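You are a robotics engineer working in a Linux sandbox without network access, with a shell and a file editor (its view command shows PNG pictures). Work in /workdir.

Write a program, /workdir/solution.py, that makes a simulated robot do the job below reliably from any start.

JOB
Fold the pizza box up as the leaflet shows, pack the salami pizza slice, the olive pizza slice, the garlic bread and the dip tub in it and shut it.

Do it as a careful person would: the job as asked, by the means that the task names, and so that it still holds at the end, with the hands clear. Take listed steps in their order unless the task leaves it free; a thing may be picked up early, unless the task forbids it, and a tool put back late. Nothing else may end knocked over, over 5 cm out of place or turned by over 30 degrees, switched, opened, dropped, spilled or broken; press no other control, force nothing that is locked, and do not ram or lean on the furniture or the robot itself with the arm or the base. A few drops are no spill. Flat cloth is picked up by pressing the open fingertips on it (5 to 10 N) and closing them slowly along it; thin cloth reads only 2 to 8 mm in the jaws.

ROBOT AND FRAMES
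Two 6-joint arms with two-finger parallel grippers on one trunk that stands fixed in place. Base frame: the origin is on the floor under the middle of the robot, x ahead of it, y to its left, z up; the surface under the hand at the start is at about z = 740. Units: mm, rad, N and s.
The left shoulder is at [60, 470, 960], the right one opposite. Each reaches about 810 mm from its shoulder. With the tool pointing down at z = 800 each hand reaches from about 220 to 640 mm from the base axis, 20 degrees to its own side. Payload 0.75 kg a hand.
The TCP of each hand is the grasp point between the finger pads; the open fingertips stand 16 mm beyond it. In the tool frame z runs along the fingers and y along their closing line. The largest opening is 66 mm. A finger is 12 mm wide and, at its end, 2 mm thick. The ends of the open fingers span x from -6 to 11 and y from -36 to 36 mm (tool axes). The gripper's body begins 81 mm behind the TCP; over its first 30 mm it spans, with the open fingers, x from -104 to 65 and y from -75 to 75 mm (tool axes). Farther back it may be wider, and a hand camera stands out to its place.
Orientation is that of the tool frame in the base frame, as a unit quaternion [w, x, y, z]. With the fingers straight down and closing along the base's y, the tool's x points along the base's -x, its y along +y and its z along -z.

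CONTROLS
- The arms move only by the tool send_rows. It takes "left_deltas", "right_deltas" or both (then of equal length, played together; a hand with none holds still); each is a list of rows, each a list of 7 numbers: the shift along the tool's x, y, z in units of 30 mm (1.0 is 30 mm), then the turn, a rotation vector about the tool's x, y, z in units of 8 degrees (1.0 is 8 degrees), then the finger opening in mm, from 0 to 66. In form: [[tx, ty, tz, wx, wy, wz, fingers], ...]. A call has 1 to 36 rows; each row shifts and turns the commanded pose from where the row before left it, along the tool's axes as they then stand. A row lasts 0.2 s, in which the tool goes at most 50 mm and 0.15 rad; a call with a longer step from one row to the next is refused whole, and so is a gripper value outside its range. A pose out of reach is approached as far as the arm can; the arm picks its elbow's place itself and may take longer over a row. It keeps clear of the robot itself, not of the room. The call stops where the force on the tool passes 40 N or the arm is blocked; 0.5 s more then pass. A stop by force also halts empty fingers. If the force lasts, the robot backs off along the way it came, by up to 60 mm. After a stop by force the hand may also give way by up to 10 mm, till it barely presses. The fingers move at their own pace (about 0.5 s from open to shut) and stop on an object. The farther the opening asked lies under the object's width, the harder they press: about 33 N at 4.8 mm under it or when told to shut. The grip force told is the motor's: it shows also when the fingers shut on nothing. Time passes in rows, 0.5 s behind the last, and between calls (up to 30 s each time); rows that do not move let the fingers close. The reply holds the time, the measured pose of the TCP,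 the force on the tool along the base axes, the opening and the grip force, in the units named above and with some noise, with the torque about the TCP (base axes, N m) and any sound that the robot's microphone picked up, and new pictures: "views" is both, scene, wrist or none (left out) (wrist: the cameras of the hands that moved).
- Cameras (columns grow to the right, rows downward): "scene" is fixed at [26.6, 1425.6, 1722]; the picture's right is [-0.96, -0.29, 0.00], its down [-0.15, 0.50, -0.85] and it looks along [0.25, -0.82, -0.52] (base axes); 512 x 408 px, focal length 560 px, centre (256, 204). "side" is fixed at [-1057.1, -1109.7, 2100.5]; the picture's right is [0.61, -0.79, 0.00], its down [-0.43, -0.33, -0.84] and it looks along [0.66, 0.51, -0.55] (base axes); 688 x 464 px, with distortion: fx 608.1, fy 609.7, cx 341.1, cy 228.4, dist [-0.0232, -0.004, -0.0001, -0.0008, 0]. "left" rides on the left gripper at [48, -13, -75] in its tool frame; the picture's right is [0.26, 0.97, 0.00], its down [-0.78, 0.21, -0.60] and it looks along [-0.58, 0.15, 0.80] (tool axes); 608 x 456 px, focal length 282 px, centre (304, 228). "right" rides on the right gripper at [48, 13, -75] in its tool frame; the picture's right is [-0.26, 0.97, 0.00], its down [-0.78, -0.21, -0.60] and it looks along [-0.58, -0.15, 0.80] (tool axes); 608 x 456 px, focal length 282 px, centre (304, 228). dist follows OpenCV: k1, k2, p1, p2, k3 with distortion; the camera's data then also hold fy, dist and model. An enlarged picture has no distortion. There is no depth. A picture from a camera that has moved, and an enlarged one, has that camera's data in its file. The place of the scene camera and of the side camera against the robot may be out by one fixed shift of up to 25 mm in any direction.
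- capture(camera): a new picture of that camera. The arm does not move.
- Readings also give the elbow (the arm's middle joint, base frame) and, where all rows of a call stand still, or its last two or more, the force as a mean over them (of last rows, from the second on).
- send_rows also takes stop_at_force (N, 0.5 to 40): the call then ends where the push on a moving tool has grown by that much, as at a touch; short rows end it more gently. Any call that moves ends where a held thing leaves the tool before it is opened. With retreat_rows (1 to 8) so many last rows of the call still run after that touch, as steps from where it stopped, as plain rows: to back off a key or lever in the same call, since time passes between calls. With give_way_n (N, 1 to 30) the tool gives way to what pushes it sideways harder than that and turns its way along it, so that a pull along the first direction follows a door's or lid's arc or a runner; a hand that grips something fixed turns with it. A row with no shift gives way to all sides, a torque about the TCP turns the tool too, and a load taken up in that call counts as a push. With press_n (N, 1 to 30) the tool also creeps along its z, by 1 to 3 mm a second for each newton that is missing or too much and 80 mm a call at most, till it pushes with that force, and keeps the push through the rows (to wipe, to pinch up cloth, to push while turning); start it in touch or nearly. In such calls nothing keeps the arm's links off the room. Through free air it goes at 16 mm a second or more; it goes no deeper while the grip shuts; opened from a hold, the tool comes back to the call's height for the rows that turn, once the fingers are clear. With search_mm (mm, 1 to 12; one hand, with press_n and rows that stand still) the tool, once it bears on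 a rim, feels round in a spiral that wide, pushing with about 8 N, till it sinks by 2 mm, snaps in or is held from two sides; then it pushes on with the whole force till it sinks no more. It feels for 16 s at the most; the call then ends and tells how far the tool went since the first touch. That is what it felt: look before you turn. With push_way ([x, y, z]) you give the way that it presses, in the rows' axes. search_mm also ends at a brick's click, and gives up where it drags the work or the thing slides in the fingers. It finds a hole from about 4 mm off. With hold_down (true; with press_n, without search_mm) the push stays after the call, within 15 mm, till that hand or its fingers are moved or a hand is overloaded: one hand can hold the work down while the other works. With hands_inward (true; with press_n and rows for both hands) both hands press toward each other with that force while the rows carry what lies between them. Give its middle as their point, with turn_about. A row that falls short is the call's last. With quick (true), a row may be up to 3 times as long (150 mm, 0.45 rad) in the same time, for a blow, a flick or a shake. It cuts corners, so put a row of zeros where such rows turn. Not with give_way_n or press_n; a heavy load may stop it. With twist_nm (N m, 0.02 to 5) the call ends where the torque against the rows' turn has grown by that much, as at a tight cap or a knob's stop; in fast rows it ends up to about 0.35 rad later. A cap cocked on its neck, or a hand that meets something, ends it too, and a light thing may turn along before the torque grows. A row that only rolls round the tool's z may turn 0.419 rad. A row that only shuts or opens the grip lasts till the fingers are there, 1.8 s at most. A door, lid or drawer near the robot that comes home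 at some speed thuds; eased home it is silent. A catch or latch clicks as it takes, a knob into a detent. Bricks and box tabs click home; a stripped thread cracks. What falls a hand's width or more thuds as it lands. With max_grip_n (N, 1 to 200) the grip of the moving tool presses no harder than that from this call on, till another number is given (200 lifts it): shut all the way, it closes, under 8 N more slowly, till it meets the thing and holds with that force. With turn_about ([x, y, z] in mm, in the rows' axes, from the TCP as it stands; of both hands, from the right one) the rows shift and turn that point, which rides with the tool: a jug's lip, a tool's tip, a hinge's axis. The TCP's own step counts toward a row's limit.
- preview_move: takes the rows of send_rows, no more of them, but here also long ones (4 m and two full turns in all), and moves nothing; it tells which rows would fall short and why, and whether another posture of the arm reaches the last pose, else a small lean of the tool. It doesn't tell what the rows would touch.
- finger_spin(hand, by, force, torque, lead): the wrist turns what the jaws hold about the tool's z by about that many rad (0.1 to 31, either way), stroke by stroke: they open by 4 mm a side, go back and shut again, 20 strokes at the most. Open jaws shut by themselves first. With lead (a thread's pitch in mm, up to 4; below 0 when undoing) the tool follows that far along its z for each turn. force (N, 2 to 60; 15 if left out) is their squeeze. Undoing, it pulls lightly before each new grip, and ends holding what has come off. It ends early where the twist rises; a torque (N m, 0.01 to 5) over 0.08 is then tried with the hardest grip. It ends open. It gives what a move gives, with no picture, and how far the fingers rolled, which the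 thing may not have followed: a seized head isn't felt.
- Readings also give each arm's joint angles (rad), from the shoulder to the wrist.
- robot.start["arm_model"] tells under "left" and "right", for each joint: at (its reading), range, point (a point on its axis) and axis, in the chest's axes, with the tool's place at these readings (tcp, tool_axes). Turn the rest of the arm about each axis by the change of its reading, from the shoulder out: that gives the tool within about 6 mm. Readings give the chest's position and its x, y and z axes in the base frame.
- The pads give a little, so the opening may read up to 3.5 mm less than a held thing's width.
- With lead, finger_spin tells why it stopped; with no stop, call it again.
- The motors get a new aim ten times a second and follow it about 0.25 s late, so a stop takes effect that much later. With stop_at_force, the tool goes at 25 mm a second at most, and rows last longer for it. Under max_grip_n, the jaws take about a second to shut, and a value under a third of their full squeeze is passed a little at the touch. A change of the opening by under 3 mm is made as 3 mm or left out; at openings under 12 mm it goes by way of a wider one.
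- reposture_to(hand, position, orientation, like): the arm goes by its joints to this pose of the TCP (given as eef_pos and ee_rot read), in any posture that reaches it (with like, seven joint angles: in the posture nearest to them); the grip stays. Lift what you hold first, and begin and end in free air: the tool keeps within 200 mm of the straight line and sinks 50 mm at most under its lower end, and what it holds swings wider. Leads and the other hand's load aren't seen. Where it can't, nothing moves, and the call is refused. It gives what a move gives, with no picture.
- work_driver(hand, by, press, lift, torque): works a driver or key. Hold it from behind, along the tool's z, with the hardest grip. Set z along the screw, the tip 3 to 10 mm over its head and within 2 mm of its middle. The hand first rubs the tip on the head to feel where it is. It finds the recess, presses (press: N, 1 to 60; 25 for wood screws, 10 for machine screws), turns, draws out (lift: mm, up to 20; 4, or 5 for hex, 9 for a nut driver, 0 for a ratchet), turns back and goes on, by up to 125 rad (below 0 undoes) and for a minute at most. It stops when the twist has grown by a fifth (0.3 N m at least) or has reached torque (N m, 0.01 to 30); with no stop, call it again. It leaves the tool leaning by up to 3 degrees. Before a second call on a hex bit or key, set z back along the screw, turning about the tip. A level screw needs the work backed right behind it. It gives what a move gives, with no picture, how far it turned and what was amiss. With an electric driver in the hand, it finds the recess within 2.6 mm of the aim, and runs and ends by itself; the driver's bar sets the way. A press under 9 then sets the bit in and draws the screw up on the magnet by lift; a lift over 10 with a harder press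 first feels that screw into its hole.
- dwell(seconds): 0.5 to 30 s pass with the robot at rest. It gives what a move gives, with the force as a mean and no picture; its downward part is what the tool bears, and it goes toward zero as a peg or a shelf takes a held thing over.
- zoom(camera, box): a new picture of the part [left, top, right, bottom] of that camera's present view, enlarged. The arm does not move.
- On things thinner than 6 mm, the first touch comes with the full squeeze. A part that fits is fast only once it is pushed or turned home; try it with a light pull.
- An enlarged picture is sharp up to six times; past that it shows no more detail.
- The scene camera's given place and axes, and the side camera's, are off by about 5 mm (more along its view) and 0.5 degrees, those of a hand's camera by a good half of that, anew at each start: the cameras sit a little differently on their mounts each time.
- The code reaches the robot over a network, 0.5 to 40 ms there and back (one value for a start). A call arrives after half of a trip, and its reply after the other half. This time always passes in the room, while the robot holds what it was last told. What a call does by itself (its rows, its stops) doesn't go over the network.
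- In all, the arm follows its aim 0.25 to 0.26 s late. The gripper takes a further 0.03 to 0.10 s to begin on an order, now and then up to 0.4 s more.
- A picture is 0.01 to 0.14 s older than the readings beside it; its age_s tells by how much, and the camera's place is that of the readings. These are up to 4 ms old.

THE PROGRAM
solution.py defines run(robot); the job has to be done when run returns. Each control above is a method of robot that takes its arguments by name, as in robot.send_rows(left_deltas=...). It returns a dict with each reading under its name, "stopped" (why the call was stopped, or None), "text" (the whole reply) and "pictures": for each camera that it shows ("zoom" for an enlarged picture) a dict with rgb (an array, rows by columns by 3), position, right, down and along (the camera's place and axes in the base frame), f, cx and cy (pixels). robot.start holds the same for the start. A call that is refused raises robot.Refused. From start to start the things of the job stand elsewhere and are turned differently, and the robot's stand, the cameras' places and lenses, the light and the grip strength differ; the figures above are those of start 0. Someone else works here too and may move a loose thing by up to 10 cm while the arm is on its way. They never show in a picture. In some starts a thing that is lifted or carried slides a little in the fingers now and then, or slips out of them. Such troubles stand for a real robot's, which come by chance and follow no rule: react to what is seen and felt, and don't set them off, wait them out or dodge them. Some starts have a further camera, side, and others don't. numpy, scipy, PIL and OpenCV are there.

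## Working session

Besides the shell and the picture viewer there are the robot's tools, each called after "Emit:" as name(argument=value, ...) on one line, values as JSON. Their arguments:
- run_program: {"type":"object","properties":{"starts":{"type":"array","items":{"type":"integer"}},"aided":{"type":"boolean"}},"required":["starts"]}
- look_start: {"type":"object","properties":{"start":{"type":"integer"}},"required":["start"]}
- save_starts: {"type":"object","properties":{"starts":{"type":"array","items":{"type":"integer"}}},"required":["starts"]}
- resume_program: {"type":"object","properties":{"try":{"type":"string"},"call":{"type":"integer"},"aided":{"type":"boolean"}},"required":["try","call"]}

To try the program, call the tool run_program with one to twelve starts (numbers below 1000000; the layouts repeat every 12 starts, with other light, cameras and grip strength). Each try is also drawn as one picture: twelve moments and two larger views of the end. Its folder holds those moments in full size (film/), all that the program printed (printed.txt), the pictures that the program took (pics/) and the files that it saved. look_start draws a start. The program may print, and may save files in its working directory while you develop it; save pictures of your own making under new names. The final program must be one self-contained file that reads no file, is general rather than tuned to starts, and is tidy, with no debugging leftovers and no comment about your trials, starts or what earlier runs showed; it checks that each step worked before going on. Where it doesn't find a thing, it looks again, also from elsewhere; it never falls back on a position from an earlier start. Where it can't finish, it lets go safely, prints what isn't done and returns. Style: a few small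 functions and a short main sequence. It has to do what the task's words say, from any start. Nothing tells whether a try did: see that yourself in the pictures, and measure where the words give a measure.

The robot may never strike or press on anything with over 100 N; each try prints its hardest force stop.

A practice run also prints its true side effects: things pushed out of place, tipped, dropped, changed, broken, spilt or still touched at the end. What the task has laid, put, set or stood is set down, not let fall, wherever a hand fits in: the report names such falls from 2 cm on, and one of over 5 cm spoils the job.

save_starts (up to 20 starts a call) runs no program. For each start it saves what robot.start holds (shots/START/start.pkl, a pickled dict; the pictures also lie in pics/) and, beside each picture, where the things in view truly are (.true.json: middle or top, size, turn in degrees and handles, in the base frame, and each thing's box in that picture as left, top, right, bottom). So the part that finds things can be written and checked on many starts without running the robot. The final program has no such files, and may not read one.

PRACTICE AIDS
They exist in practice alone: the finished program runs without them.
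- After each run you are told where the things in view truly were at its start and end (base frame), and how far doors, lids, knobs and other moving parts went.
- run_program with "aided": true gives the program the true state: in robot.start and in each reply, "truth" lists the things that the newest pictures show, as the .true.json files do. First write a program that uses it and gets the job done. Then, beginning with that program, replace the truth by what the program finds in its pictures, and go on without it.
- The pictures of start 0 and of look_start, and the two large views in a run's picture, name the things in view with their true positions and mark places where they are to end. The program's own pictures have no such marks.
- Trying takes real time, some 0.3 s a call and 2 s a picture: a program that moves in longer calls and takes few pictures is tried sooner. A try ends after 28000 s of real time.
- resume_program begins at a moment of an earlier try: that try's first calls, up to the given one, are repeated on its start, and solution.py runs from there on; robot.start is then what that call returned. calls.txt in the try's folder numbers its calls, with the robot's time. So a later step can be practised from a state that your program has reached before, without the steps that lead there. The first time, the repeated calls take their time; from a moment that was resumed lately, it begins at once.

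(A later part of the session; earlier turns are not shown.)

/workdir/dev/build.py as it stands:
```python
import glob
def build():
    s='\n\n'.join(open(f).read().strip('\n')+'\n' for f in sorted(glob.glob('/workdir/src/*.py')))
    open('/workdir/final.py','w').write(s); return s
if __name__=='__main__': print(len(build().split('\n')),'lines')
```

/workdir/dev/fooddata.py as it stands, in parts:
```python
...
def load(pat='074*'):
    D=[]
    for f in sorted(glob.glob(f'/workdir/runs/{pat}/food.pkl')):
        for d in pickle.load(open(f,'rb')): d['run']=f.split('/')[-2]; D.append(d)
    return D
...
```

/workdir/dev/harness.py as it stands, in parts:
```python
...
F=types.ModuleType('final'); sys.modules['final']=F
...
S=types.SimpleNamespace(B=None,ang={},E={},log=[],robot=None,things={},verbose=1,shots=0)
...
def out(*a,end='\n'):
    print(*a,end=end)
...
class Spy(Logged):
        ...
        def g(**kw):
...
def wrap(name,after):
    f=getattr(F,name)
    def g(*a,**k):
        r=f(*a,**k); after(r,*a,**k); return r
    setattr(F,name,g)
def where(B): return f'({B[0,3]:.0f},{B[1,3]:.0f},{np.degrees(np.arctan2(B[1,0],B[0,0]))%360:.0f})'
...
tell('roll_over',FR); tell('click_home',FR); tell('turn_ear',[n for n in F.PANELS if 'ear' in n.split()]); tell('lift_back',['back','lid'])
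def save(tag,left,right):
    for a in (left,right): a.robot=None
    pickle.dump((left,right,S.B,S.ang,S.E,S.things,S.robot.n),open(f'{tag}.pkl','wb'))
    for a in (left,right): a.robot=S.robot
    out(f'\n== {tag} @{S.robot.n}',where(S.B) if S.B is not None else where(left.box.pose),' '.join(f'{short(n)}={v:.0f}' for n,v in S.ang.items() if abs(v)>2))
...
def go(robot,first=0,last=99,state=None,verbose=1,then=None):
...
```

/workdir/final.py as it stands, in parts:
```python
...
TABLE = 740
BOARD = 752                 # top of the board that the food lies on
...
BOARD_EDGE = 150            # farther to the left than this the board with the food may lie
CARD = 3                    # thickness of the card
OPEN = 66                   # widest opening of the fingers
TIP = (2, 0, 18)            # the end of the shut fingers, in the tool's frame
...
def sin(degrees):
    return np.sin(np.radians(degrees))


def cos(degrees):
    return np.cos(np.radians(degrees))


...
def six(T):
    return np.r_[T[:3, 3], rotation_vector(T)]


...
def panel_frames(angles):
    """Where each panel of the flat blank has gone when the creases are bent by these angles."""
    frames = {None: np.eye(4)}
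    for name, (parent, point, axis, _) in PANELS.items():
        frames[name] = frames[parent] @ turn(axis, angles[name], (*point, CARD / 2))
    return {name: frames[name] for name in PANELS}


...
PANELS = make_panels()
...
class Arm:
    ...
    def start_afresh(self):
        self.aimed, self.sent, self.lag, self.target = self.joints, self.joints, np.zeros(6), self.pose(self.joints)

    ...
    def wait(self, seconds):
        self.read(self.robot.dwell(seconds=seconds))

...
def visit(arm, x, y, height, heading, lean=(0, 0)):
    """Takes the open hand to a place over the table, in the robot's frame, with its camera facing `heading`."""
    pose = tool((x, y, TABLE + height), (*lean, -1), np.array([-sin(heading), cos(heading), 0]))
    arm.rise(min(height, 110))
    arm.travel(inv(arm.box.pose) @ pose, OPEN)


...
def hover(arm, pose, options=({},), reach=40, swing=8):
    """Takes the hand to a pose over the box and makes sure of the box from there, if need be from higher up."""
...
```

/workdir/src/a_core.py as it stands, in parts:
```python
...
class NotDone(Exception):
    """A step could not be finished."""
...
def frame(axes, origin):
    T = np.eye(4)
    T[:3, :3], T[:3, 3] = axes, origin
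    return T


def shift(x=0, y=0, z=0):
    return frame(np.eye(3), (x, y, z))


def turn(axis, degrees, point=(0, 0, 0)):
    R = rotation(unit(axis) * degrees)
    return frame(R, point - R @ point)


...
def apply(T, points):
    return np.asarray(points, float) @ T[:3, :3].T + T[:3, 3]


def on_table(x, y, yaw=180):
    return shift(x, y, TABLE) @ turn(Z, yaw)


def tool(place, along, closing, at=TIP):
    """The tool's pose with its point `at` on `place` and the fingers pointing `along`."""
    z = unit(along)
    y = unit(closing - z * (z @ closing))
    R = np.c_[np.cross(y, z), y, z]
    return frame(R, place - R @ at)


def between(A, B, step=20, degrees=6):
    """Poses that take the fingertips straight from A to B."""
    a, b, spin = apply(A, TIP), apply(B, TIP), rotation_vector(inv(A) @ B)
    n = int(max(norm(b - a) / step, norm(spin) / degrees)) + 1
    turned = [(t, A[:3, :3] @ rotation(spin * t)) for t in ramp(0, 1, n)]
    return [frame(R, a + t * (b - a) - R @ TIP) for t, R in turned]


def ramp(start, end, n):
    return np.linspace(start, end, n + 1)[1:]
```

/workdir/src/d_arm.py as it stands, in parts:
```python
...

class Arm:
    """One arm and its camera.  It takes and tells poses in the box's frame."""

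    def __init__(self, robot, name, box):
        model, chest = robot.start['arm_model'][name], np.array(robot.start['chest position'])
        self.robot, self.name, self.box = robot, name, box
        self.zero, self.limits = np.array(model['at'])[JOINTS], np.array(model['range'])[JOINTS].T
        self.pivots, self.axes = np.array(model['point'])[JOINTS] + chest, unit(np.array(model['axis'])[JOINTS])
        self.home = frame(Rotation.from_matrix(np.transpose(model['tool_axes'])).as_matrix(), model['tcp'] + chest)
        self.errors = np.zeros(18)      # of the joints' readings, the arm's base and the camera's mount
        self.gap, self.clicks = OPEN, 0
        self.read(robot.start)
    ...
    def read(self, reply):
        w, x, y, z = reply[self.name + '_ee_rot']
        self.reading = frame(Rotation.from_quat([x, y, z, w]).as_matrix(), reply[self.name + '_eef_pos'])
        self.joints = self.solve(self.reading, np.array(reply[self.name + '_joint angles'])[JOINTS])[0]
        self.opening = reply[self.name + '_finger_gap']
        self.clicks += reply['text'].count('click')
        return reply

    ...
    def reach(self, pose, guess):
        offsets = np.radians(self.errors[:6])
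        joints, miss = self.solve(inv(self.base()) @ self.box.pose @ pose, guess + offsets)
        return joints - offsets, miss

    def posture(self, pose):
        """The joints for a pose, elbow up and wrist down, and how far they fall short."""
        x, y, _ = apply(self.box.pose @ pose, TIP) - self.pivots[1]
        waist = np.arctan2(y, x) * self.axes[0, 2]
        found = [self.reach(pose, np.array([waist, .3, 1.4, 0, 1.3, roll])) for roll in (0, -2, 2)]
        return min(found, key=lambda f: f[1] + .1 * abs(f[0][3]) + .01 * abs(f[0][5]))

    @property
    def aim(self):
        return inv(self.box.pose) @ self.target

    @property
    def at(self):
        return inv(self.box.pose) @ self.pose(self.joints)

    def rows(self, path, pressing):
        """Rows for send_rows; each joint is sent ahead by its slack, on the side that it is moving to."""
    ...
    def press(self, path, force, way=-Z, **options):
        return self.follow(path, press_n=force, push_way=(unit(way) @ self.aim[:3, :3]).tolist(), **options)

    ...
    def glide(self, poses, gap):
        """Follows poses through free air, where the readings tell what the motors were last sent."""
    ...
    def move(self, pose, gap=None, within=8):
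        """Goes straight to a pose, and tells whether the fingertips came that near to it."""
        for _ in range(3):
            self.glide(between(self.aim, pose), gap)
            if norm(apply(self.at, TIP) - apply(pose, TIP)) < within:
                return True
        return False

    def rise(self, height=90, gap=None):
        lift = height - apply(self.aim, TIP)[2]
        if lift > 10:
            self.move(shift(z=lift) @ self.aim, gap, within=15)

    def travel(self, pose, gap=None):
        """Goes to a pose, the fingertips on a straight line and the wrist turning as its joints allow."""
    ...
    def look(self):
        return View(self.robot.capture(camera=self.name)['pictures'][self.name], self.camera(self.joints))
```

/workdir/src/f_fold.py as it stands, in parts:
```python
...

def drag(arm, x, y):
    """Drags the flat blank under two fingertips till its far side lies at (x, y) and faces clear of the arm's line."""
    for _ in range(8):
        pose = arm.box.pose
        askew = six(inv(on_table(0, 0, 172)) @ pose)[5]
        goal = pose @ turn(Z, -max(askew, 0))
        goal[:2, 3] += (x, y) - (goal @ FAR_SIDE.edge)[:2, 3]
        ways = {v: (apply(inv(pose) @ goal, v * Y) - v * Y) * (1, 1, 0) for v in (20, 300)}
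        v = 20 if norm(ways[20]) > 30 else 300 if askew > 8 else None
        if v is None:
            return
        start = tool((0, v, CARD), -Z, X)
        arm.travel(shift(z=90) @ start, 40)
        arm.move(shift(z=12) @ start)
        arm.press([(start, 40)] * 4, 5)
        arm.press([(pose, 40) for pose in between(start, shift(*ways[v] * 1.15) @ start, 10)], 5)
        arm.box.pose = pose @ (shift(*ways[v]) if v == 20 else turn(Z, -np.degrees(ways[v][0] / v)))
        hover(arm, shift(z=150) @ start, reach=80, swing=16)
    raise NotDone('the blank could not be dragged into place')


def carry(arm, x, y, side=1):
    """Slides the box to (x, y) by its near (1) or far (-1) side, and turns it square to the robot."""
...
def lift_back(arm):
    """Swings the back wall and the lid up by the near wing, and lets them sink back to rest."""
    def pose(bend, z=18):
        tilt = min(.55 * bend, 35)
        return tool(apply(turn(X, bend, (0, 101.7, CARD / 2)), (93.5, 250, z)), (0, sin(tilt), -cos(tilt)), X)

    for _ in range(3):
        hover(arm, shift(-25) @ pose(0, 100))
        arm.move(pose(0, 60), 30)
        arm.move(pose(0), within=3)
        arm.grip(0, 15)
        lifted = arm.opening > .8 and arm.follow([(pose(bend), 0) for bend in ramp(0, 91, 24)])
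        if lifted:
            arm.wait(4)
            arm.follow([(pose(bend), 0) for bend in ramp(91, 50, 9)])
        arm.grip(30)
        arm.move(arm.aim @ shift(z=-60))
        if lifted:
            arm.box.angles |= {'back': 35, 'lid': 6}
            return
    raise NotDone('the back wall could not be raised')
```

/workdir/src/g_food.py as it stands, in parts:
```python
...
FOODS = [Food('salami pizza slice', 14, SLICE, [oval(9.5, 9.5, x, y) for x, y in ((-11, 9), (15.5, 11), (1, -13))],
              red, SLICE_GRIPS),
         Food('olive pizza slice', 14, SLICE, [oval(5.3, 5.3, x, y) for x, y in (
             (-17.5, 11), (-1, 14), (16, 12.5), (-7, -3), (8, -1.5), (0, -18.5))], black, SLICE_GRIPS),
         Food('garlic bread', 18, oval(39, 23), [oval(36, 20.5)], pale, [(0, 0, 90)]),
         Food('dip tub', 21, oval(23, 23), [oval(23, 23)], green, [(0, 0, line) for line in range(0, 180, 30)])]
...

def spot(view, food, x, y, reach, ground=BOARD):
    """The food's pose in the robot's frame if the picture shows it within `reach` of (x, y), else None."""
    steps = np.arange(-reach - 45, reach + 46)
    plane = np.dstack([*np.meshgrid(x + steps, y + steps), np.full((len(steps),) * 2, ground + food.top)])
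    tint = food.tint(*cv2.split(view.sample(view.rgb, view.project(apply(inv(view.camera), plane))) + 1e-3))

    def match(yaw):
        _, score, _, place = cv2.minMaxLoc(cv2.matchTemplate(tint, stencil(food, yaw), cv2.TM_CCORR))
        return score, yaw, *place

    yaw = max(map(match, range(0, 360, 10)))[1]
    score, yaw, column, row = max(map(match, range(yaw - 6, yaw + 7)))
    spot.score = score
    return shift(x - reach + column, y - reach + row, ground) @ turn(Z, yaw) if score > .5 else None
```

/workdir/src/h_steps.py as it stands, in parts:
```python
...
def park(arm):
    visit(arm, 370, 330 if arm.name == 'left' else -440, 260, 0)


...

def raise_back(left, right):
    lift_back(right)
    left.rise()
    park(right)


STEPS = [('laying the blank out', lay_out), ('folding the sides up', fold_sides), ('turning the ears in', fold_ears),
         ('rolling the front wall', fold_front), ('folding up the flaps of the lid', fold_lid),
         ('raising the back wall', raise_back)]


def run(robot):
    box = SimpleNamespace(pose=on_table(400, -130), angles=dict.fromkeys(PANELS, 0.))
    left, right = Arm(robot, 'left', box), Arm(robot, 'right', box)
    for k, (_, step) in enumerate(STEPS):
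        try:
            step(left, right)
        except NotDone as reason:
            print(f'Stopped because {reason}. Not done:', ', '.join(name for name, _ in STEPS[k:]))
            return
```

```bash
cd /workdir; python3 - <<'E'
s=open('src/g_food.py').read()
s=s.replace("def spot(view, food, x, y, reach, ground=BOARD):\n    \"\"\"The food's pose in the robot's frame if the picture shows it within `reach` of (x, y), else None.\"\"\"\n    steps =",
"def spot(view, food, x, y, reach):\n    \"\"\"The food's pose in the robot's frame if the picture shows it within `reach` of (x, y), else None.\"\"\"\n    ground = BOARD if y > BOARD_EDGE else TABLE + CARD\n    steps =")
s+='''

def seek(arm, food):
    """Looks for a food from one place after another, and gives its pose in the robot's frame."""
    for place in [(440, 200, 240, 90), (280, 300, 260, 0), (460, 320, 230, 0), (440, 420, 240, -90),
                  (370, 130, 220, -90), (270, 120, 240, 0), (450, 160, 200, -30)]:
        visit(arm, *place)
        lies = spot(arm.look(), food, 470, 210, 290)
        if lies is not None:
            return lies
    raise NotDone(f'the {food.name} was not found')


def grips(food):
    """The tool's poses on a food, the most upright ones first."""
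    leans = [(pitch, roll) for pitch in (0, 8, -8, 16, -16, 24, -24) for roll in (0, 6, -6)]
    ways = [(abs(pitch) + 3 * abs(roll) + 12 * (abs(x) > 0), x, y, line + flip, pitch, roll)
            for (x, y, line), flip, (pitch, roll) in product(food.grips, (0, 180), leans)]
    return [shift(x, y, 13) @ turn(Z, line) @ turn(X, pitch) @ turn(Y, roll) @ tool((0, 0, 0), -Z, X, TIP - 10 * Z)
            for _, x, y, line, pitch, roll in sorted(ways)]


def clear_of_walls(pose, gap):
    """Whether the fingers keep off the box's walls."""
    fingers = apply(pose, [(x, side * (gap / 2 + 2 + depth / 3), TIP[2] - depth) for depth in range(0, 80, 5)
                           for x in (-3 - .38 * depth, 2, 7 + .33 * depth) for side in (-1, 1)])
    return not (abs(abs(fingers[fingers[:, 2] < 55, :2]).max(1) - 99) < 11).any()


def places(food, corners):
    """Poses for a food in the free corners of the box, those first that leave most room around it."""
    for corner in corners:
        found = []
        for yaw in range(0, 360, 15):
            outline = food.outline @ turn(Z, yaw)[:2, :2].T
            middle = corner - (outline.min(0) + outline.max(0)) / 2
            room = min(norm(outline + middle, axis=1).min(), 15) - np.ptp(outline, axis=0).max()
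            found.append((room, shift(*middle, CARD) @ turn(Z, yaw)))
        yield from ((corner, pose) for _, pose in sorted(found, key=lambda f: -f[0]))


def way_in(start, end):
    """A food's poses on its way into the box: low over the board, higher only at the walls."""
    poses = [start] + between(start, end, 15)
    for pose in poses:
        yield shift(z=np.interp(abs(pose[:2, 3]).max(), (165, 205), (64, 42)) - pose[2, 3]) @ pose


def plan(arm, food, start, corners):
    """A grip on the food at `start` with which the arm can lay it in a free corner; also that corner and pose."""
    for grip in grips(food):
        joints, miss = arm.posture(shift(z=90) @ start @ grip)
        if miss < .5 and clear_of_walls(start @ grip, OPEN):
            for corner, end in places(food, corners):
                if clear_of_walls(end @ grip, 60) and arm.manages(
                        [pose @ grip for pose in (*way_in(start, end), shift(z=90) @ end)], joints):
                    return grip, corner, end
    raise NotDone(f'the {food.name} is out of reach')


def inspect(arm, food, pose, grip):
    """Looks at a food from just behind a grip on it; gives its pose in the box's frame, or None."""
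    arm.rise(85)
    arm.travel(pose @ grip @ shift(15, 0, -85), OPEN)
    lies = spot(arm.look(), food, *(arm.box.pose @ pose)[:2, 3], 100)
    return None if lies is None else inv(arm.box.pose) @ lies


def take(arm, pose):
    """Feels for the surface on both sides of a food and closes softly just over it; gives how far up that was."""
    arm.move(shift(z=35) @ pose, OPEN)
    arm.move(shift(z=4) @ pose, within=1.5)
    arm.press([(arm.aim, OPEN)] * 3, 3)
    up = apply(arm.at, TIP)[2] - apply(pose, TIP)[2] + 3
    arm.move(shift(z=up + 12) @ pose)
    if up > 8:
        return None
    arm.move(shift(z=up) @ pose, within=1.5)
    arm.grip(0, 4)
    return up if 25 < arm.opening < OPEN - 2 else None


def bring(arm, poses):
    """Carries what the hand holds along these poses, and tells whether it still holds it at the end."""
    for _ in range(4):
        nearest = np.argmin([norm(pose[:3, 3] - arm.at[:3, 3]) for pose in poses])
        arrived = arm.glide(poses[nearest:], 0)
        if arrived or arm.opening < 25:
            break
    return arrived and arm.opening > 25


def pack(arm, food, corners):
    """Lays a food in one of the free corners of the box, and gives that corner."""
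    start = None
    for _ in range(8):
        if start is None:
            start = inv(arm.box.pose) @ seek(arm, food)
        grip, corner, end = plan(arm, food, start, corners)
        expected, start = start, inspect(arm, food, start, grip)
        if start is None or norm((start - expected)[:2, 3]) > 15:
            continue
        grip, corner, end = plan(arm, food, start, corners)
        up = take(arm, start @ grip)
        if up is not None:
            way = [shift(z=up) @ start, *way_in(start, end)]
            if bring(arm, [pose @ grip for pose in way]):
                arm.move(shift(z=12) @ end @ grip, within=2)
                arm.move(shift(z=-.5) @ end @ grip, within=1.5)
                start = end
        arm.grip(min(max(arm.opening, 40) + 10, OPEN))
        start = inspect(arm, food, start, grip)
        if start is not None and abs(apply(start, np.c_[food.outline, 0 * food.outline[:, 0]]) - 2 * Y).max() < 86:
            return corner
    raise NotDone(f'the {food.name} could not be laid in the box')
'''
open('src/g_food.py','w').write(s)
s=open('src/d_arm.py').read()
s=s.replace('''    @property
    def aim(self):''','''    def manages(self, poses, joints):
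        """Whether the arm can follow these poses from a posture."""
        for pose in poses:
            joints, miss = self.reach(pose, joints)
            if miss > .5:
                return False
        return True

    @property
    def aim(self):''')
open('src/d_arm.py','w').write(s)
E
cat > dev/plantest.py <<'E'
import sys,json,glob; sys.path.insert(0,'/workdir/dev')
from harness import *
st=pickle.load(open('/workdir/shots/0/start.pkl','rb'))
R=types.SimpleNamespace(start=st); rng=np.random.default_rng(0)
for s in range(12):
    T={}
    for f in glob.glob(f'/workdir/shots/{s}/pics/*.true.json'):
        for t in json.load(open(f))['things']: T[t['name']]=t
    box=F.SimpleNamespace(pose=F.on_table(float(sys.argv[1]),25),angles={}); a=F.Arm(R,'left',box)
    corners=[(41,-39),(-41,-39),(41,43),(-41,43)]; row=[]; t0=time.time()
    for f in F.FOODS:
        t=T[f.name]; start=F.inv(box.pose)@F.shift(*t['centre'][:2],752)@F.turn(F.Z,t['yaw'])
        try: g,c,e=F.plan(a,f,start,corners)
        except F.NotDone: row.append(f.name[:3]+' FAIL'); continue
        corners.remove(c); q=a.posture(start@g)[0]
        row.append(f"{f.name[:3]} p{np.degrees(np.arcsin(g[2,0])):.0f} r{np.degrees(np.arcsin(g[2,1])):.0f} x{F.apply(g,F.TIP-10*F.Z)[0]:.0f} {'FN'[c[0]>0]}{'FB'[c[1]>0]} y{F.six(e)[5]:.0f} turn{F.six(F.inv(start)@e)[5]:.0f}")
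    print(s,' | '.join(row),f'{time.time()-t0:.0f}s')
E
python3 dev/plantest.py 365
```

```text
0 sal p0 r0 x0 NF y-105 turn-135 | oli p0 r0 x0 FF y105 turn-100 | gar p0 r0 x0 NB y-90 turn-33 | dip p0 r0 x0 FB y0 turn63 0s
1 sal p0 r0 x0 NF y-165 turn20 | oli p0 r0 x0 FF y180 turn-170 | gar p0 r0 x0 NB y90 turn2 | dip p0 r0 x0 FB y180 turn98 1s
2 sal p0 r0 x0 NF y-105 turn-131 | oli p0 r0 x0 FF y105 turn-96 | gar p0 r0 x0 NB y-90 turn-29 | dip p0 r0 x0 FB y0 turn67 0s
3 sal p0 r0 x0 NF y-165 turn66 | oli p0 r0 x0 FF y165 turn-139 | gar p0 r0 x0 NB y90 turn48 | dip p0 r0 x0 FB y0 turn-36 0s
4 sal p8 r0 x0 NF y-105 turn-140 | oli p0 r0 x0 FF y105 turn-105 | gar p0 r0 x0 NB y-90 turn-38 | dip p0 r0 x0 FB y0 turn58 0s
5 sal p0 r0 x0 NF y-105 turn-146 | oli p0 r0 x0 FF y105 turn-111 | gar p0 r0 x0 NB y-90 turn-44 | dip p0 r0 x0 FB y0 turn52 0s
6 sal p8 r0 x12 NF y135 turn149 | oli p0 r0 x0 FF y105 turn-56 | gar p0 r0 x0 NB y90 turn-169 | dip p0 r0 x0 FB y0 turn107 1s
7 sal p0 r0 x0 NF y-165 turn28 | oli p0 r0 x0 FF y165 turn-177 | gar p0 r0 x0 NB y90 turn10 | dip p24 r0 x0 FB y45 turn-29 3s
8 sal p16 r0 x-12 FF y-60 turn-66 | oli p0 r0 x0 NF y-165 turn14 | gar p0 r0 x0 NB y-90 turn-9 | dip p0 r0 x0 FB y0 turn87 2s
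9 sal p0 r0 x0 NF y-105 turn-143 | oli p0 r0 x0 FF y105 turn-108 | gar p0 r0 x0 NB y-90 turn-41 | dip p0 r0 x0 FB y0 turn55 0s
10 sal p0 r0 x0 NF y-165 turn-173 | oli p0 r0 x0 FF y105 turn-78 | gar p0 r0 x0 NB y-90 turn-11 | dip p0 r0 x0 FB y0 turn85 0s
11 sal p-24 r0 x-12 NF y30 turn15 | oli p0 r0 x0 FF y105 turn-85 | gar p0 r0 x0 NB y-90 turn-18 | dip p0 r0 x0 FB y0 turn78 2s
```

```bash
cd /workdir; python3 - <<'E'
import sys; sys.path.insert(0,'/workdir/dev')
from harness import *
st=pickle.load(open('/workdir/shots/0/start.pkl','rb'))
R=types.SimpleNamespace(start=st); box=F.SimpleNamespace(pose=np.eye(4),angles={}); a=F.Arm(R,'left',box)
np.set_printoptions(precision=2); print(a.limits, a.pivots)
for z in (3,60,93,130):
  for r in (560,580,590,600,610):
    q,m=a.posture(F.tool((60+r,470,740+z),-F.Z,F.Y)); print(z,r,q[[1,2,4]],round(m,1),end=' | ')
  print()
E
```

```text
[[-3.05 -1.82  0.03 -3.05 -1.83 -3.05]
 [ 3.05  1.22  3.11  3.05  2.2   3.05]] [[  60.   470.   911.9]
 [  60.   470.   959.9]
 [  96.6  450.7 1262.9]
 [ 264.7  362.  1200.9]
 [ 348.8  317.6 1169.9]
 [ 348.   318.1 1065.2]]
3 560 [1.   0.96 1.19] 0.0 | 3 580 [1.1  0.76 1.29] 0.0 | 3 590 [1.16 0.62 1.36] 0.0 | 3 600 [1.22 0.43 1.46] 24.5 | 3 610 [1.22 0.03 1.81] 140.1 | 
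60 560 [0.91 0.93 1.3 ] 0.0 | 60 580 [1.02 0.72 1.41] 0.0 | 60 590 [1.09 0.57 1.48] 0.0 | 60 600 [1.22 0.3  1.61] 2.7 | 60 610 [1.22 0.03 1.84] 22.1 | 
93 560 [0.87 0.89 1.38] 0.0 | 93 580 [0.99 0.67 1.49] 0.0 | 93 590 [1.07 0.49 1.57] 0.0 | 93 600 [1.22 0.04 1.8 ] 3.8 | 93 610 [1.22 0.03 1.8 ] 17.8 | 
130 560 [0.84 0.82 1.48] 0.0 | 130 580 [0.98 0.56 1.61] 0.0 | 130 590 [1.15 0.21 1.78] 0.0 | 130 600 [1.2  0.13 1.81] 16.4 | 130 610 [1.22 0.03 1.86] 22.5 | 
```

```bash
cd /workdir; python3 - <<'E'
s=open('src/d_arm.py').read()
s=s.replace('''        """Whether the arm can follow these poses from a posture."""''','''        """Whether the arm can follow these poses from a posture, with some play left in each joint."""''')
s=s.replace("            if miss > .5:\n                return False","            if miss > .5 or (np.minimum(joints - self.limits[0], self.limits[1] - joints) < PLAY).any():\n                return False")
s=s.replace("\n\n\nclass Arm:","\nPLAY = np.array([.05, .05, .4, .1, .1, .15])\n\n\nclass Arm:")
open('src/d_arm.py','w').write(s)
s=open('src/g_food.py').read()
old=s[s.index("        joints, miss = arm.posture(shift(z=90)"):s.index("    raise NotDone(f'the {food.name} is out of reach')")]
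new='''        high = shift(z=80) @ start @ grip
        joints = arm.posture(high)[0]
        if clear_of_walls(start @ grip, OPEN) and arm.manages([high, start @ grip], joints):
            for corner, end in places(food, corners):
                way = (*way_in(start, end), end)
                if clear_of_walls(end @ grip, 60) and arm.manages([pose @ grip for pose in way], joints):
                    return grip, corner, end
'''
s=s.replace(old,new)
open('src/g_food.py','w').write(s)
E
python3 dev/plantest.py 365
```

```text
0 sal p0 r0 x0 NF y-105 turn-135 | oli p0 r0 x0 FF y105 turn-100 | gar p0 r0 x0 NB y-90 turn-33 | dip p-16 r0 x0 FB y-165 turn-102 1s
1 sal p0 r0 x0 NF y-165 turn20 | oli p0 r0 x0 FF y180 turn-170 | gar p0 r0 x0 NB y90 turn2 | dip p16 r0 x0 FB y60 turn-22 1s
2 sal p0 r0 x0 NF y-105 turn-131 | oli p0 r0 x0 FF y105 turn-96 | gar p0 r0 x0 NB y-90 turn-29 | dip p-16 r0 x0 FB y-165 turn-98 1s
3 sal p0 r0 x0 NF y-165 turn66 | oli p0 r0 x0 FF y165 turn-139 | gar p0 r0 x0 NB y90 turn48 | dip p-16 r0 x0 FB y-135 turn-171 2s
4 sal p8 r0 x0 NF y-105 turn-140 | oli p0 r0 x0 FF y105 turn-105 | gar p0 r0 x0 NB y-90 turn-38 | dip p-16 r0 x0 FB y-165 turn-107 1s
5 sal p0 r0 x0 NF y-105 turn-146 | oli p0 r0 x0 FF y105 turn-111 | gar p0 r0 x0 NB y-90 turn-44 | dip p-16 r0 x0 FB y-165 turn-113 1s
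6 sal p8 r0 x12 NF y135 turn149 | oli p0 r0 x0 FF y105 turn-56 | gar p0 r0 x0 NB y90 turn-169 | dip p-16 r0 x0 FB y-165 turn-58 2s
7 sal p0 r0 x0 NF y-165 turn28 | oli p0 r0 x0 FF y165 turn-177 | gar p0 r0 x0 NB y90 turn10 | dip p-24 r0 x0 FB y45 turn-29 3s
8 sal p-24 r0 x-12 NF y30 turn24 | oli p0 r0 x0 FF y105 turn-76 | gar p0 r0 x0 NB y-90 turn-9 | dip p-16 r0 x0 FB y-165 turn-78 3s
9 sal p0 r0 x0 NF y-105 turn-143 | oli p0 r0 x0 FF y105 turn-108 | gar p0 r0 x0 NB y-90 turn-41 | dip p-16 r0 x0 FB y-165 turn-110 1s
10 sal p0 r0 x0 NF y-165 turn-173 | oli p0 r0 x0 FF y105 turn-78 | gar p0 r0 x0 NB y-90 turn-11 | dip p-16 r0 x0 FB y-165 turn-80 2s
11 sal p-24 r0 x-12 NF y30 turn15 | oli p0 r0 x0 FF y105 turn-85 | gar p0 r0 x0 NB y-90 turn-18 | dip p-16 r0 x0 FB y-165 turn-87 3s
```

```bash
cd /workdir; python3 - <<'E'
s=open('src/f_fold.py').read()
old=s[s.index("        if lifted:\n            arm.box.angles |= {'back': 35"):]
new='''        arm.rise(200)
        hover(arm, tool((-30, 290, 220), -Z, X), options=[{'back': angle} for angle in (0, 15, 30, 45)])
        if arm.box.angles['back'] > 15:
            return
    raise NotDone('the back wall could not be raised')


def lid_pose(slope):
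    """The pose in which the shut fingers bear on the outside of the lid, near its end, when it has this slope."""
    back, tilt = min(.87 * slope, 91), np.interp(slope, (90, 180), (15, 40))
    lid = panel_frames(dict.fromkeys(PANELS, 0) | {'back': back, 'lid': slope - back})['lid']
    point = apply(lid, (0, 344.5, 0)) + (0, 2, -18) if slope < 90 else apply(lid, (0, 326.5, -2))
    return tool(point, (0, -sin(tilt), -cos(tilt)), -Y)


def push_lid(arm, start, end):
    return bring(arm, [lid_pose(slope) for slope in ramp(start, end, int((end - start) / 3) + 1)], 0)
'''
s=s.replace(old,new)
open('src/f_fold.py','w').write(s)

s=open('src/g_food.py').read()
old=s[s.index("def bring(arm"):s.index("def pack(arm")]
s=s.replace(old,'')
s=s.replace("if bring(arm, [pose @ grip for pose in way]):","if bring(arm, [pose @ grip for pose in way], 25):")
open('src/g_food.py','w').write(s)
s=open('src/f_fold.py').read()
s=s.replace("def drag(arm",'''def bring(arm, poses, width):
    """Takes the shut hand along these poses, going on after a stop as long as it holds something this wide."""
    for _ in range(4):
        nearest = np.argmin([norm(pose[:3, 3] - arm.at[:3, 3]) for pose in poses])
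        arrived = arm.glide(poses[nearest:], 0)
        if arrived or arm.opening < width - 1:
            break
    return arrived and arm.opening >= width - 1


def drag(arm''',1)
open('src/f_fold.py','w').write(s)

s=open('src/h_steps.py').read()
old=s[s.index("def raise_back"):]
new='''def raise_back(left, right):
    lift_back(right)
    park(left)
    carry(right, 345, 30)
    park(right)


def pack_food(left, right):
    corners = [(41, -39), (-41, -39), (41, 43), (-41, 43)]
    for food in FOODS:
        hover(left, tool((0, -130, 170), -Z, -X))
        corners.remove(pack(left, food, corners))


def shut_lid(left, right):
    box, hold = left.box, tool((20, -98, 27), -Z, -Y)
    for _ in range(3):
        slope = box.angles['back'] + box.angles['lid'] - 6
        if slope < 110:
            hover(left, tool((0, -130, 170), -Z, -X))
            left.travel(shift(z=55) @ hold, 34)
            left.move(hold, within=2)
            left.grip(0)
        start = lid_pose(slope) @ shift(y=-25)
        right.rise(min(apply(start, TIP)[2] + 110, 290))
        hover(right, tool((0, apply(start, TIP)[1], min(apply(start, TIP)[2] + 130, 290)), -Z, X))
        right.travel(shift(z=50) @ start, 0)
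        right.move(start, within=3)
        if slope < 110:
            push_lid(right, slope, 120)
            left.grip(34)
            left.rise(70)
            left.move(shift(0, -130, 110) @ hold)
        if push_lid(right, max(slope, 120), 181):
            right.press([(right.aim, 0)] * 5, 8)
            right.wait(3)
        right.rise(230)
        park(left)
        right.wait(10)
        options = [{'back': min(.87 * slope, 90), 'lid': slope - min(.87 * slope, 90)} for slope in (60, 100, 130, 160, 180)]
        hover(right, tool((90, 40, 220), -Z, -Y), options)
        if box.angles['back'] + box.angles['lid'] > 175:
            park(right)
            return
    raise NotDone('the lid does not stay shut')


STEPS = [('laying the blank out', lay_out), ('folding the sides up', fold_sides), ('turning the ears in', fold_ears),
         ('rolling the front wall', fold_front), ('folding up the flaps of the lid', fold_lid),
         ('raising the back wall', raise_back), ('packing the food', pack_food), ('shutting the lid', shut_lid)]


def run(robot):
    box = SimpleNamespace(pose=on_table(400, -130), angles=dict.fromkeys(PANELS, 0.))
    left, right = Arm(robot, 'left', box), Arm(robot, 'right', box)
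    for k, (_, step) in enumerate(STEPS):
        try:
            step(left, right)
        except (NotDone, robot.Refused) as reason:
            for arm in (left, right):
                arm.start_afresh()
                arm.grip(min(arm.opening + 20, OPEN))
                arm.rise(150)
            print(f'Stopped because {reason}. Not done:', ', '.join(name for name, _ in STEPS[k:]))
            return
'''
s=s.replace(old,new)
open('src/h_steps.py','w').write(s)

s=open('dev/harness.py').read()
s=s.replace("def save(tag,",'''def rel(name):
    t=S.things.get(name)
    if not t or S.B is None: return ''
    p=F.apply(F.inv(S.B),t['centre']); return f"({p[0]:.0f},{p[1]:.0f},{t['centre'][2]-740-t['size'][2]/2:.0f} y{(t['yaw']-np.degrees(np.arctan2(S.B[1,0],S.B[0,0]))+180)%360-180:.0f} t{t['tilt']})"
def after_plan(r,arm,food,start,corners):
    S.food=food.name; g,c,e=r; S.plan=f"p{np.degrees(np.arcsin(g[2,0])):.0f} r{np.degrees(np.arcsin(g[2,1])):.0f} x{F.apply(g,F.TIP-10*F.Z)[0]:.0f} to({e[0,3]:.0f},{e[1,3]:.0f} y{F.six(e)[5]:.0f})"
wrap('plan',after_plan)
wrap('take',lambda r,arm,pose: out(f"\\n{S.food[:3]}@{S.robot.n} {S.plan} up={r if r is None else round(r,1)} g{arm.opening:.0f}/{S.robot.last['left_grip_force']:.0f}",rel(S.food),end=' '))
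wrap('bring',lambda r,arm,poses,w: out(f"bring {r} g{arm.opening:.0f}",rel(S.food) if w else f"{S.ang.get('back',0):.0f}+{S.ang.get('lid',0):.0f} {where(S.B) if S.B is not None else ''}",end=' '))
wrap('inspect',lambda r,arm,food,*a: out(f"[{F.spot.score:.2f}",'none' if r is None else f'{r[0,3]:.0f},{r[1,3]:.0f} y{F.six(r)[5]:.0f}',rel(food.name)+']',end=' '))
wrap('seek',lambda r,arm,food: out(f"seek@{S.robot.n} {F.spot.score:.2f}",end=' '))
S.food=''
def save(tag,''')
open('dev/harness.py','w').write(s)
E
cat > solution.py <<'E'
import sys; sys.path.insert(0,'/workdir/dev')
from harness import *
def run(robot):
    import harness
    b=harness.begin
    def begin(*a):
        l,r=b(*a); l.box.angles['near wing']=86; return l,r
    harness.begin=begin
    go(robot,5,7,'073_start0/s4.pkl',verbose=2)
E
python3 dev/build.py
```

```text
1192 lines
```

Emit:
resume_program(try="073_start0", call=1040, aided=true)

```text
start 0: the program ran to its end; ended at 2004 s after 161 calls; force stops 0; side effects: none; picture: runs/075_start0/film.png
truly, at the start (base frame, mm): pizza box middle [426.0, -43.0, 741.0], turned -160.0 degrees; salami pizza slice middle [577.0, 375.0, 762.0], turned -150.0 degrees; pizza box inside top [427.0, -45.0, 743.0], turned -160.0 degrees; olive pizza slice middle [501.0, 317.0, 762.0], turned 25.0 degrees; garlic bread middle [415.0, 284.0, 761.0], turned 123.0 degrees; dip tub middle [346.0, 249.0, 763.0], turned 117.0 degrees; pizza board middle [472.0, 312.0, 746.0], turned 117.0 degrees; pizza box inner wall middle [364.0, 126.0, 741.0], turned to 0.0 degrees (shut 90.0, open 0.0); pizza box right front ear middle [269.0, 35.0, 741.0], turned to -0.0 degrees (shut 90.0, open 0.0); pizza box right side middle [313.0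, -85.0, 741.0], turned to 0.0 degrees (shut 90.0, open 0.0); pizza box wall top middle [373.0, 100.0, 741.0], turned to 0.0 degrees (shut 90.0, open 0.0); pizza box front wall middle [383.0, 75.0, 741.0], turned to -0.0 degrees (shut 90.0, open 0.0); pizza box left front ear middle [495.0, 118.0, 741.0], turned to -0.0 degrees (shut 90.0, open 0.0); pizza box right back ear middle [357.0, -203.0, 741.0], turned to 0.0 degrees (shut 90.0, open 0.0); pizza box back wall middle [470.0, -162.0, 741.0], turned to -0.0 degrees (shut 90.0, open 0.0); pizza box left side middle [540.0, -2.0, 741.0], turned to 0.0 degrees (shut 90.0, open 0.0)
truly, at the end (base frame, mm): pizza box middle [328.0, 38.0, 741.0], turned -179.0 degrees; salami pizza slice middle [539.0, 344.0, 762.0], turned -173.0 degrees; pizza box inside top [328.0, 36.0, 743.0], turned -179.0 degrees; olive pizza slice middle [484.0, 319.0, 762.0], turned 32.0 degrees; garlic bread middle [415.0, 284.0, 761.0], turned 123.0 degrees; dip tub middle [346.0, 249.0, 763.0], turned 117.0 degrees; pizza board middle [472.0, 312.0, 746.0], turned 117.0 degrees; pizza box lid flap middle [334.0, -263.0, 873.0], turned to 100.2 degrees (shut 90.0, open 0.0); pizza box left front ear middle [394.0, 138.0, 766.0], turned to 89.6 degrees (shut 90.0, open 0.0); pizza box wall top middle [326.0, 137.0, 790.0], turned to 81.0 degrees (shut 90.0, open 0.0); pizza box front wall middle [326.0, 140.0, 766.0], turned to 89.5 degrees (shut 90.0, open 0.0); pizza box inner wall middle [326.0, 133.0, 767.0], turned to 98.0 degrees (shut 90.0, open 0.0); pizza box left lid wing middle [427.0, -182.0, 830.0], turned to 84.2 degrees (shut 90.0, open 0.0); pizza box lid middle [333.0, -190.0, 811.0], turned to -1.7 degrees (shut 90.0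, open 0.0); pizza box left side middle [425.0, 40.0, 766.0], turned to 88.7 degrees (shut 90.0, open 0.0); pizza box right lid wing middle [239.0, -186.0, 830.0], turned to 86.1 degrees (shut 90.0, open 0.0)
truly, parts that move: pizza box inner wall turns from 90 (shut) to 0 (open) degrees: 0 at the start, -1.4 to 106.7 on the way, 98 at the end; pizza box right front ear turns from 90 (shut) to 0 (open) degrees: -0 at the start, -0 to 90.5 on the way, 89.6 at the end; pizza box right side turns from 90 (shut) to 0 (open) degrees: 0 at the start, 0 to 90.1 on the way, 89.1 at the end; pizza box wall top turns from 90 (shut) to 0 (open) degrees: 0 at the start, 0 to 97.9 on the way, 81 at the end; pizza box front wall turns from 90 (shut) to 0 (open) degrees: -0 at the start, -0.2 to 90.5 on the way, 89.5 at the end; pizza box left front ear turns from 90 (shut) to 0 (open) degrees: -0 at the start, -0 to 91.2 on the way, 89.6 at the end; pizza box right back ear turns from 90 (shut) to 0 (open) degrees: 0 at the start, 0 to 84.3 on the way, 84.2 at the end; pizza box back wall turns from 90 (shut) to 0 (open) degrees: -0 at the start, -2.5 to 86.5 on the way, 30.1 at the end
[e-0,-2,0 h112-14] [bac=30/30 e2,-2,-1 h146-0] 
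lift_back@1053  (373,27,181) 30 -1 [e-1,-2,-0 h68-0] 
== s5 @1066 (328,38,181) iw=98 nfe=90 ns=89 wt=81 fro=90 ffe=90 nbe=84 bac=30 fs=89 nw=86 fbe=85 fw=84 lf=100
[e1,-1,-1 h186-1] seek@1072 0.72 [0.74 -257,-334 y29 (-255,-332,12 y29 t0)] 
sal@1082 p0 r0 x0 to(40,-31 y-105) up=-1.6 g54/0 (-256,-332,12 y29 t0) bring False g0 (-232,-314,12 y19 t0) [0.65 -235,-315 y19 (-232,-315,12 y19 t0)] [0.78 -234,-315 y20 (-232,-315,12 y19 t0)] 
sal@1095 p0 r0 x0 to(40,-31 y-105) up=None g66/0 (-232,-315,12 y19 t0) [0.76 -235,-315 y19 (-232,-315,12 y19 t0)] [0.75 -234,-316 y20 (-232,-315,12 y19 t0)] 
sal@1111 p0 r0 x0 to(40,-31 y-105) up=2.8 g53/0 (-233,-313,12 y20 t0) bring False g0 (-233,-313,12 y20 t0) [0.75 -236,-315 y20 (-233,-313,12 y20 t0)] [0.78 -235,-315 y20 (-233,-313,12 y20 t0)] 
sal@1126 p0 r0 x0 to(40,-31 y-105) up=-0.9 g54/0 (-232,-314,12 y20 t0) bring False g0 (-224,-307,12 y12 t0) [0.74 -225,-309 y13 (-224,-307,12 y12 t0)] [0.78 -225,-308 y12 (-224,-307,12 y12 t0)] 
sal@1140 p0 r0 x0 to(33,-38 y-165) up=None g66/0 (-224,-307,12 y12 t0) [0.77 -225,-308 y12 (-224,-307,12 y12 t0)] [0.75 -225,-309 y13 (-224,-307,12 y12 t0)] 
sal@1157 p0 r0 x0 to(33,-38 y-165) up=3.6 g57/2 (-224,-307,12 y12 t0)  >>1158 ['stopped in row 5 (left hand): the held thing left the tool; the comman'] bring False g1 (-221,-306,12 y12 t0) [0.76 -222,-308 y12 (-221,-306,12 y12 t0)] [0.79 -222,-308 y12 (-221,-306,12 y12 t0)] 
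sal@1176 p0 r0 x0 to(33,-38 y-165) up=3.6 g52/6 (-221,-306,12 y12 t0)  >>1177 ['stopped in row 5 (left hand): the held thing left the tool; the comman'] bring False g0 (-218,-307,12 y10 t0) [0.74 -220,-308 y11 (-218,-307,12 y10 t0)] [0.79 -220,-308 y11 (-218,-307,12 y10 t0)] 
sal@1194 p0 r0 x0 to(33,-38 y-165) up=1.8 g54/3 (-221,-307,12 y10 t0)  >>1195 ['stopped in row 6 (left hand): the held thing left the tool; the comman'] bring False g0 (-217,-302,12 y6 t0) [0.77 -218,-303 y7 (-217,-302,12 y6 t0)] 
NOT DONE: the salami pizza slice could not be laid in the box

== fail @1201 (328,38,181) iw=98 nfe=90 ns=89 wt=81 fro=90 ffe=90 nbe=84 bac=30 fs=89 nw=86 fbe=85 fw=84 lf=100
178s
```

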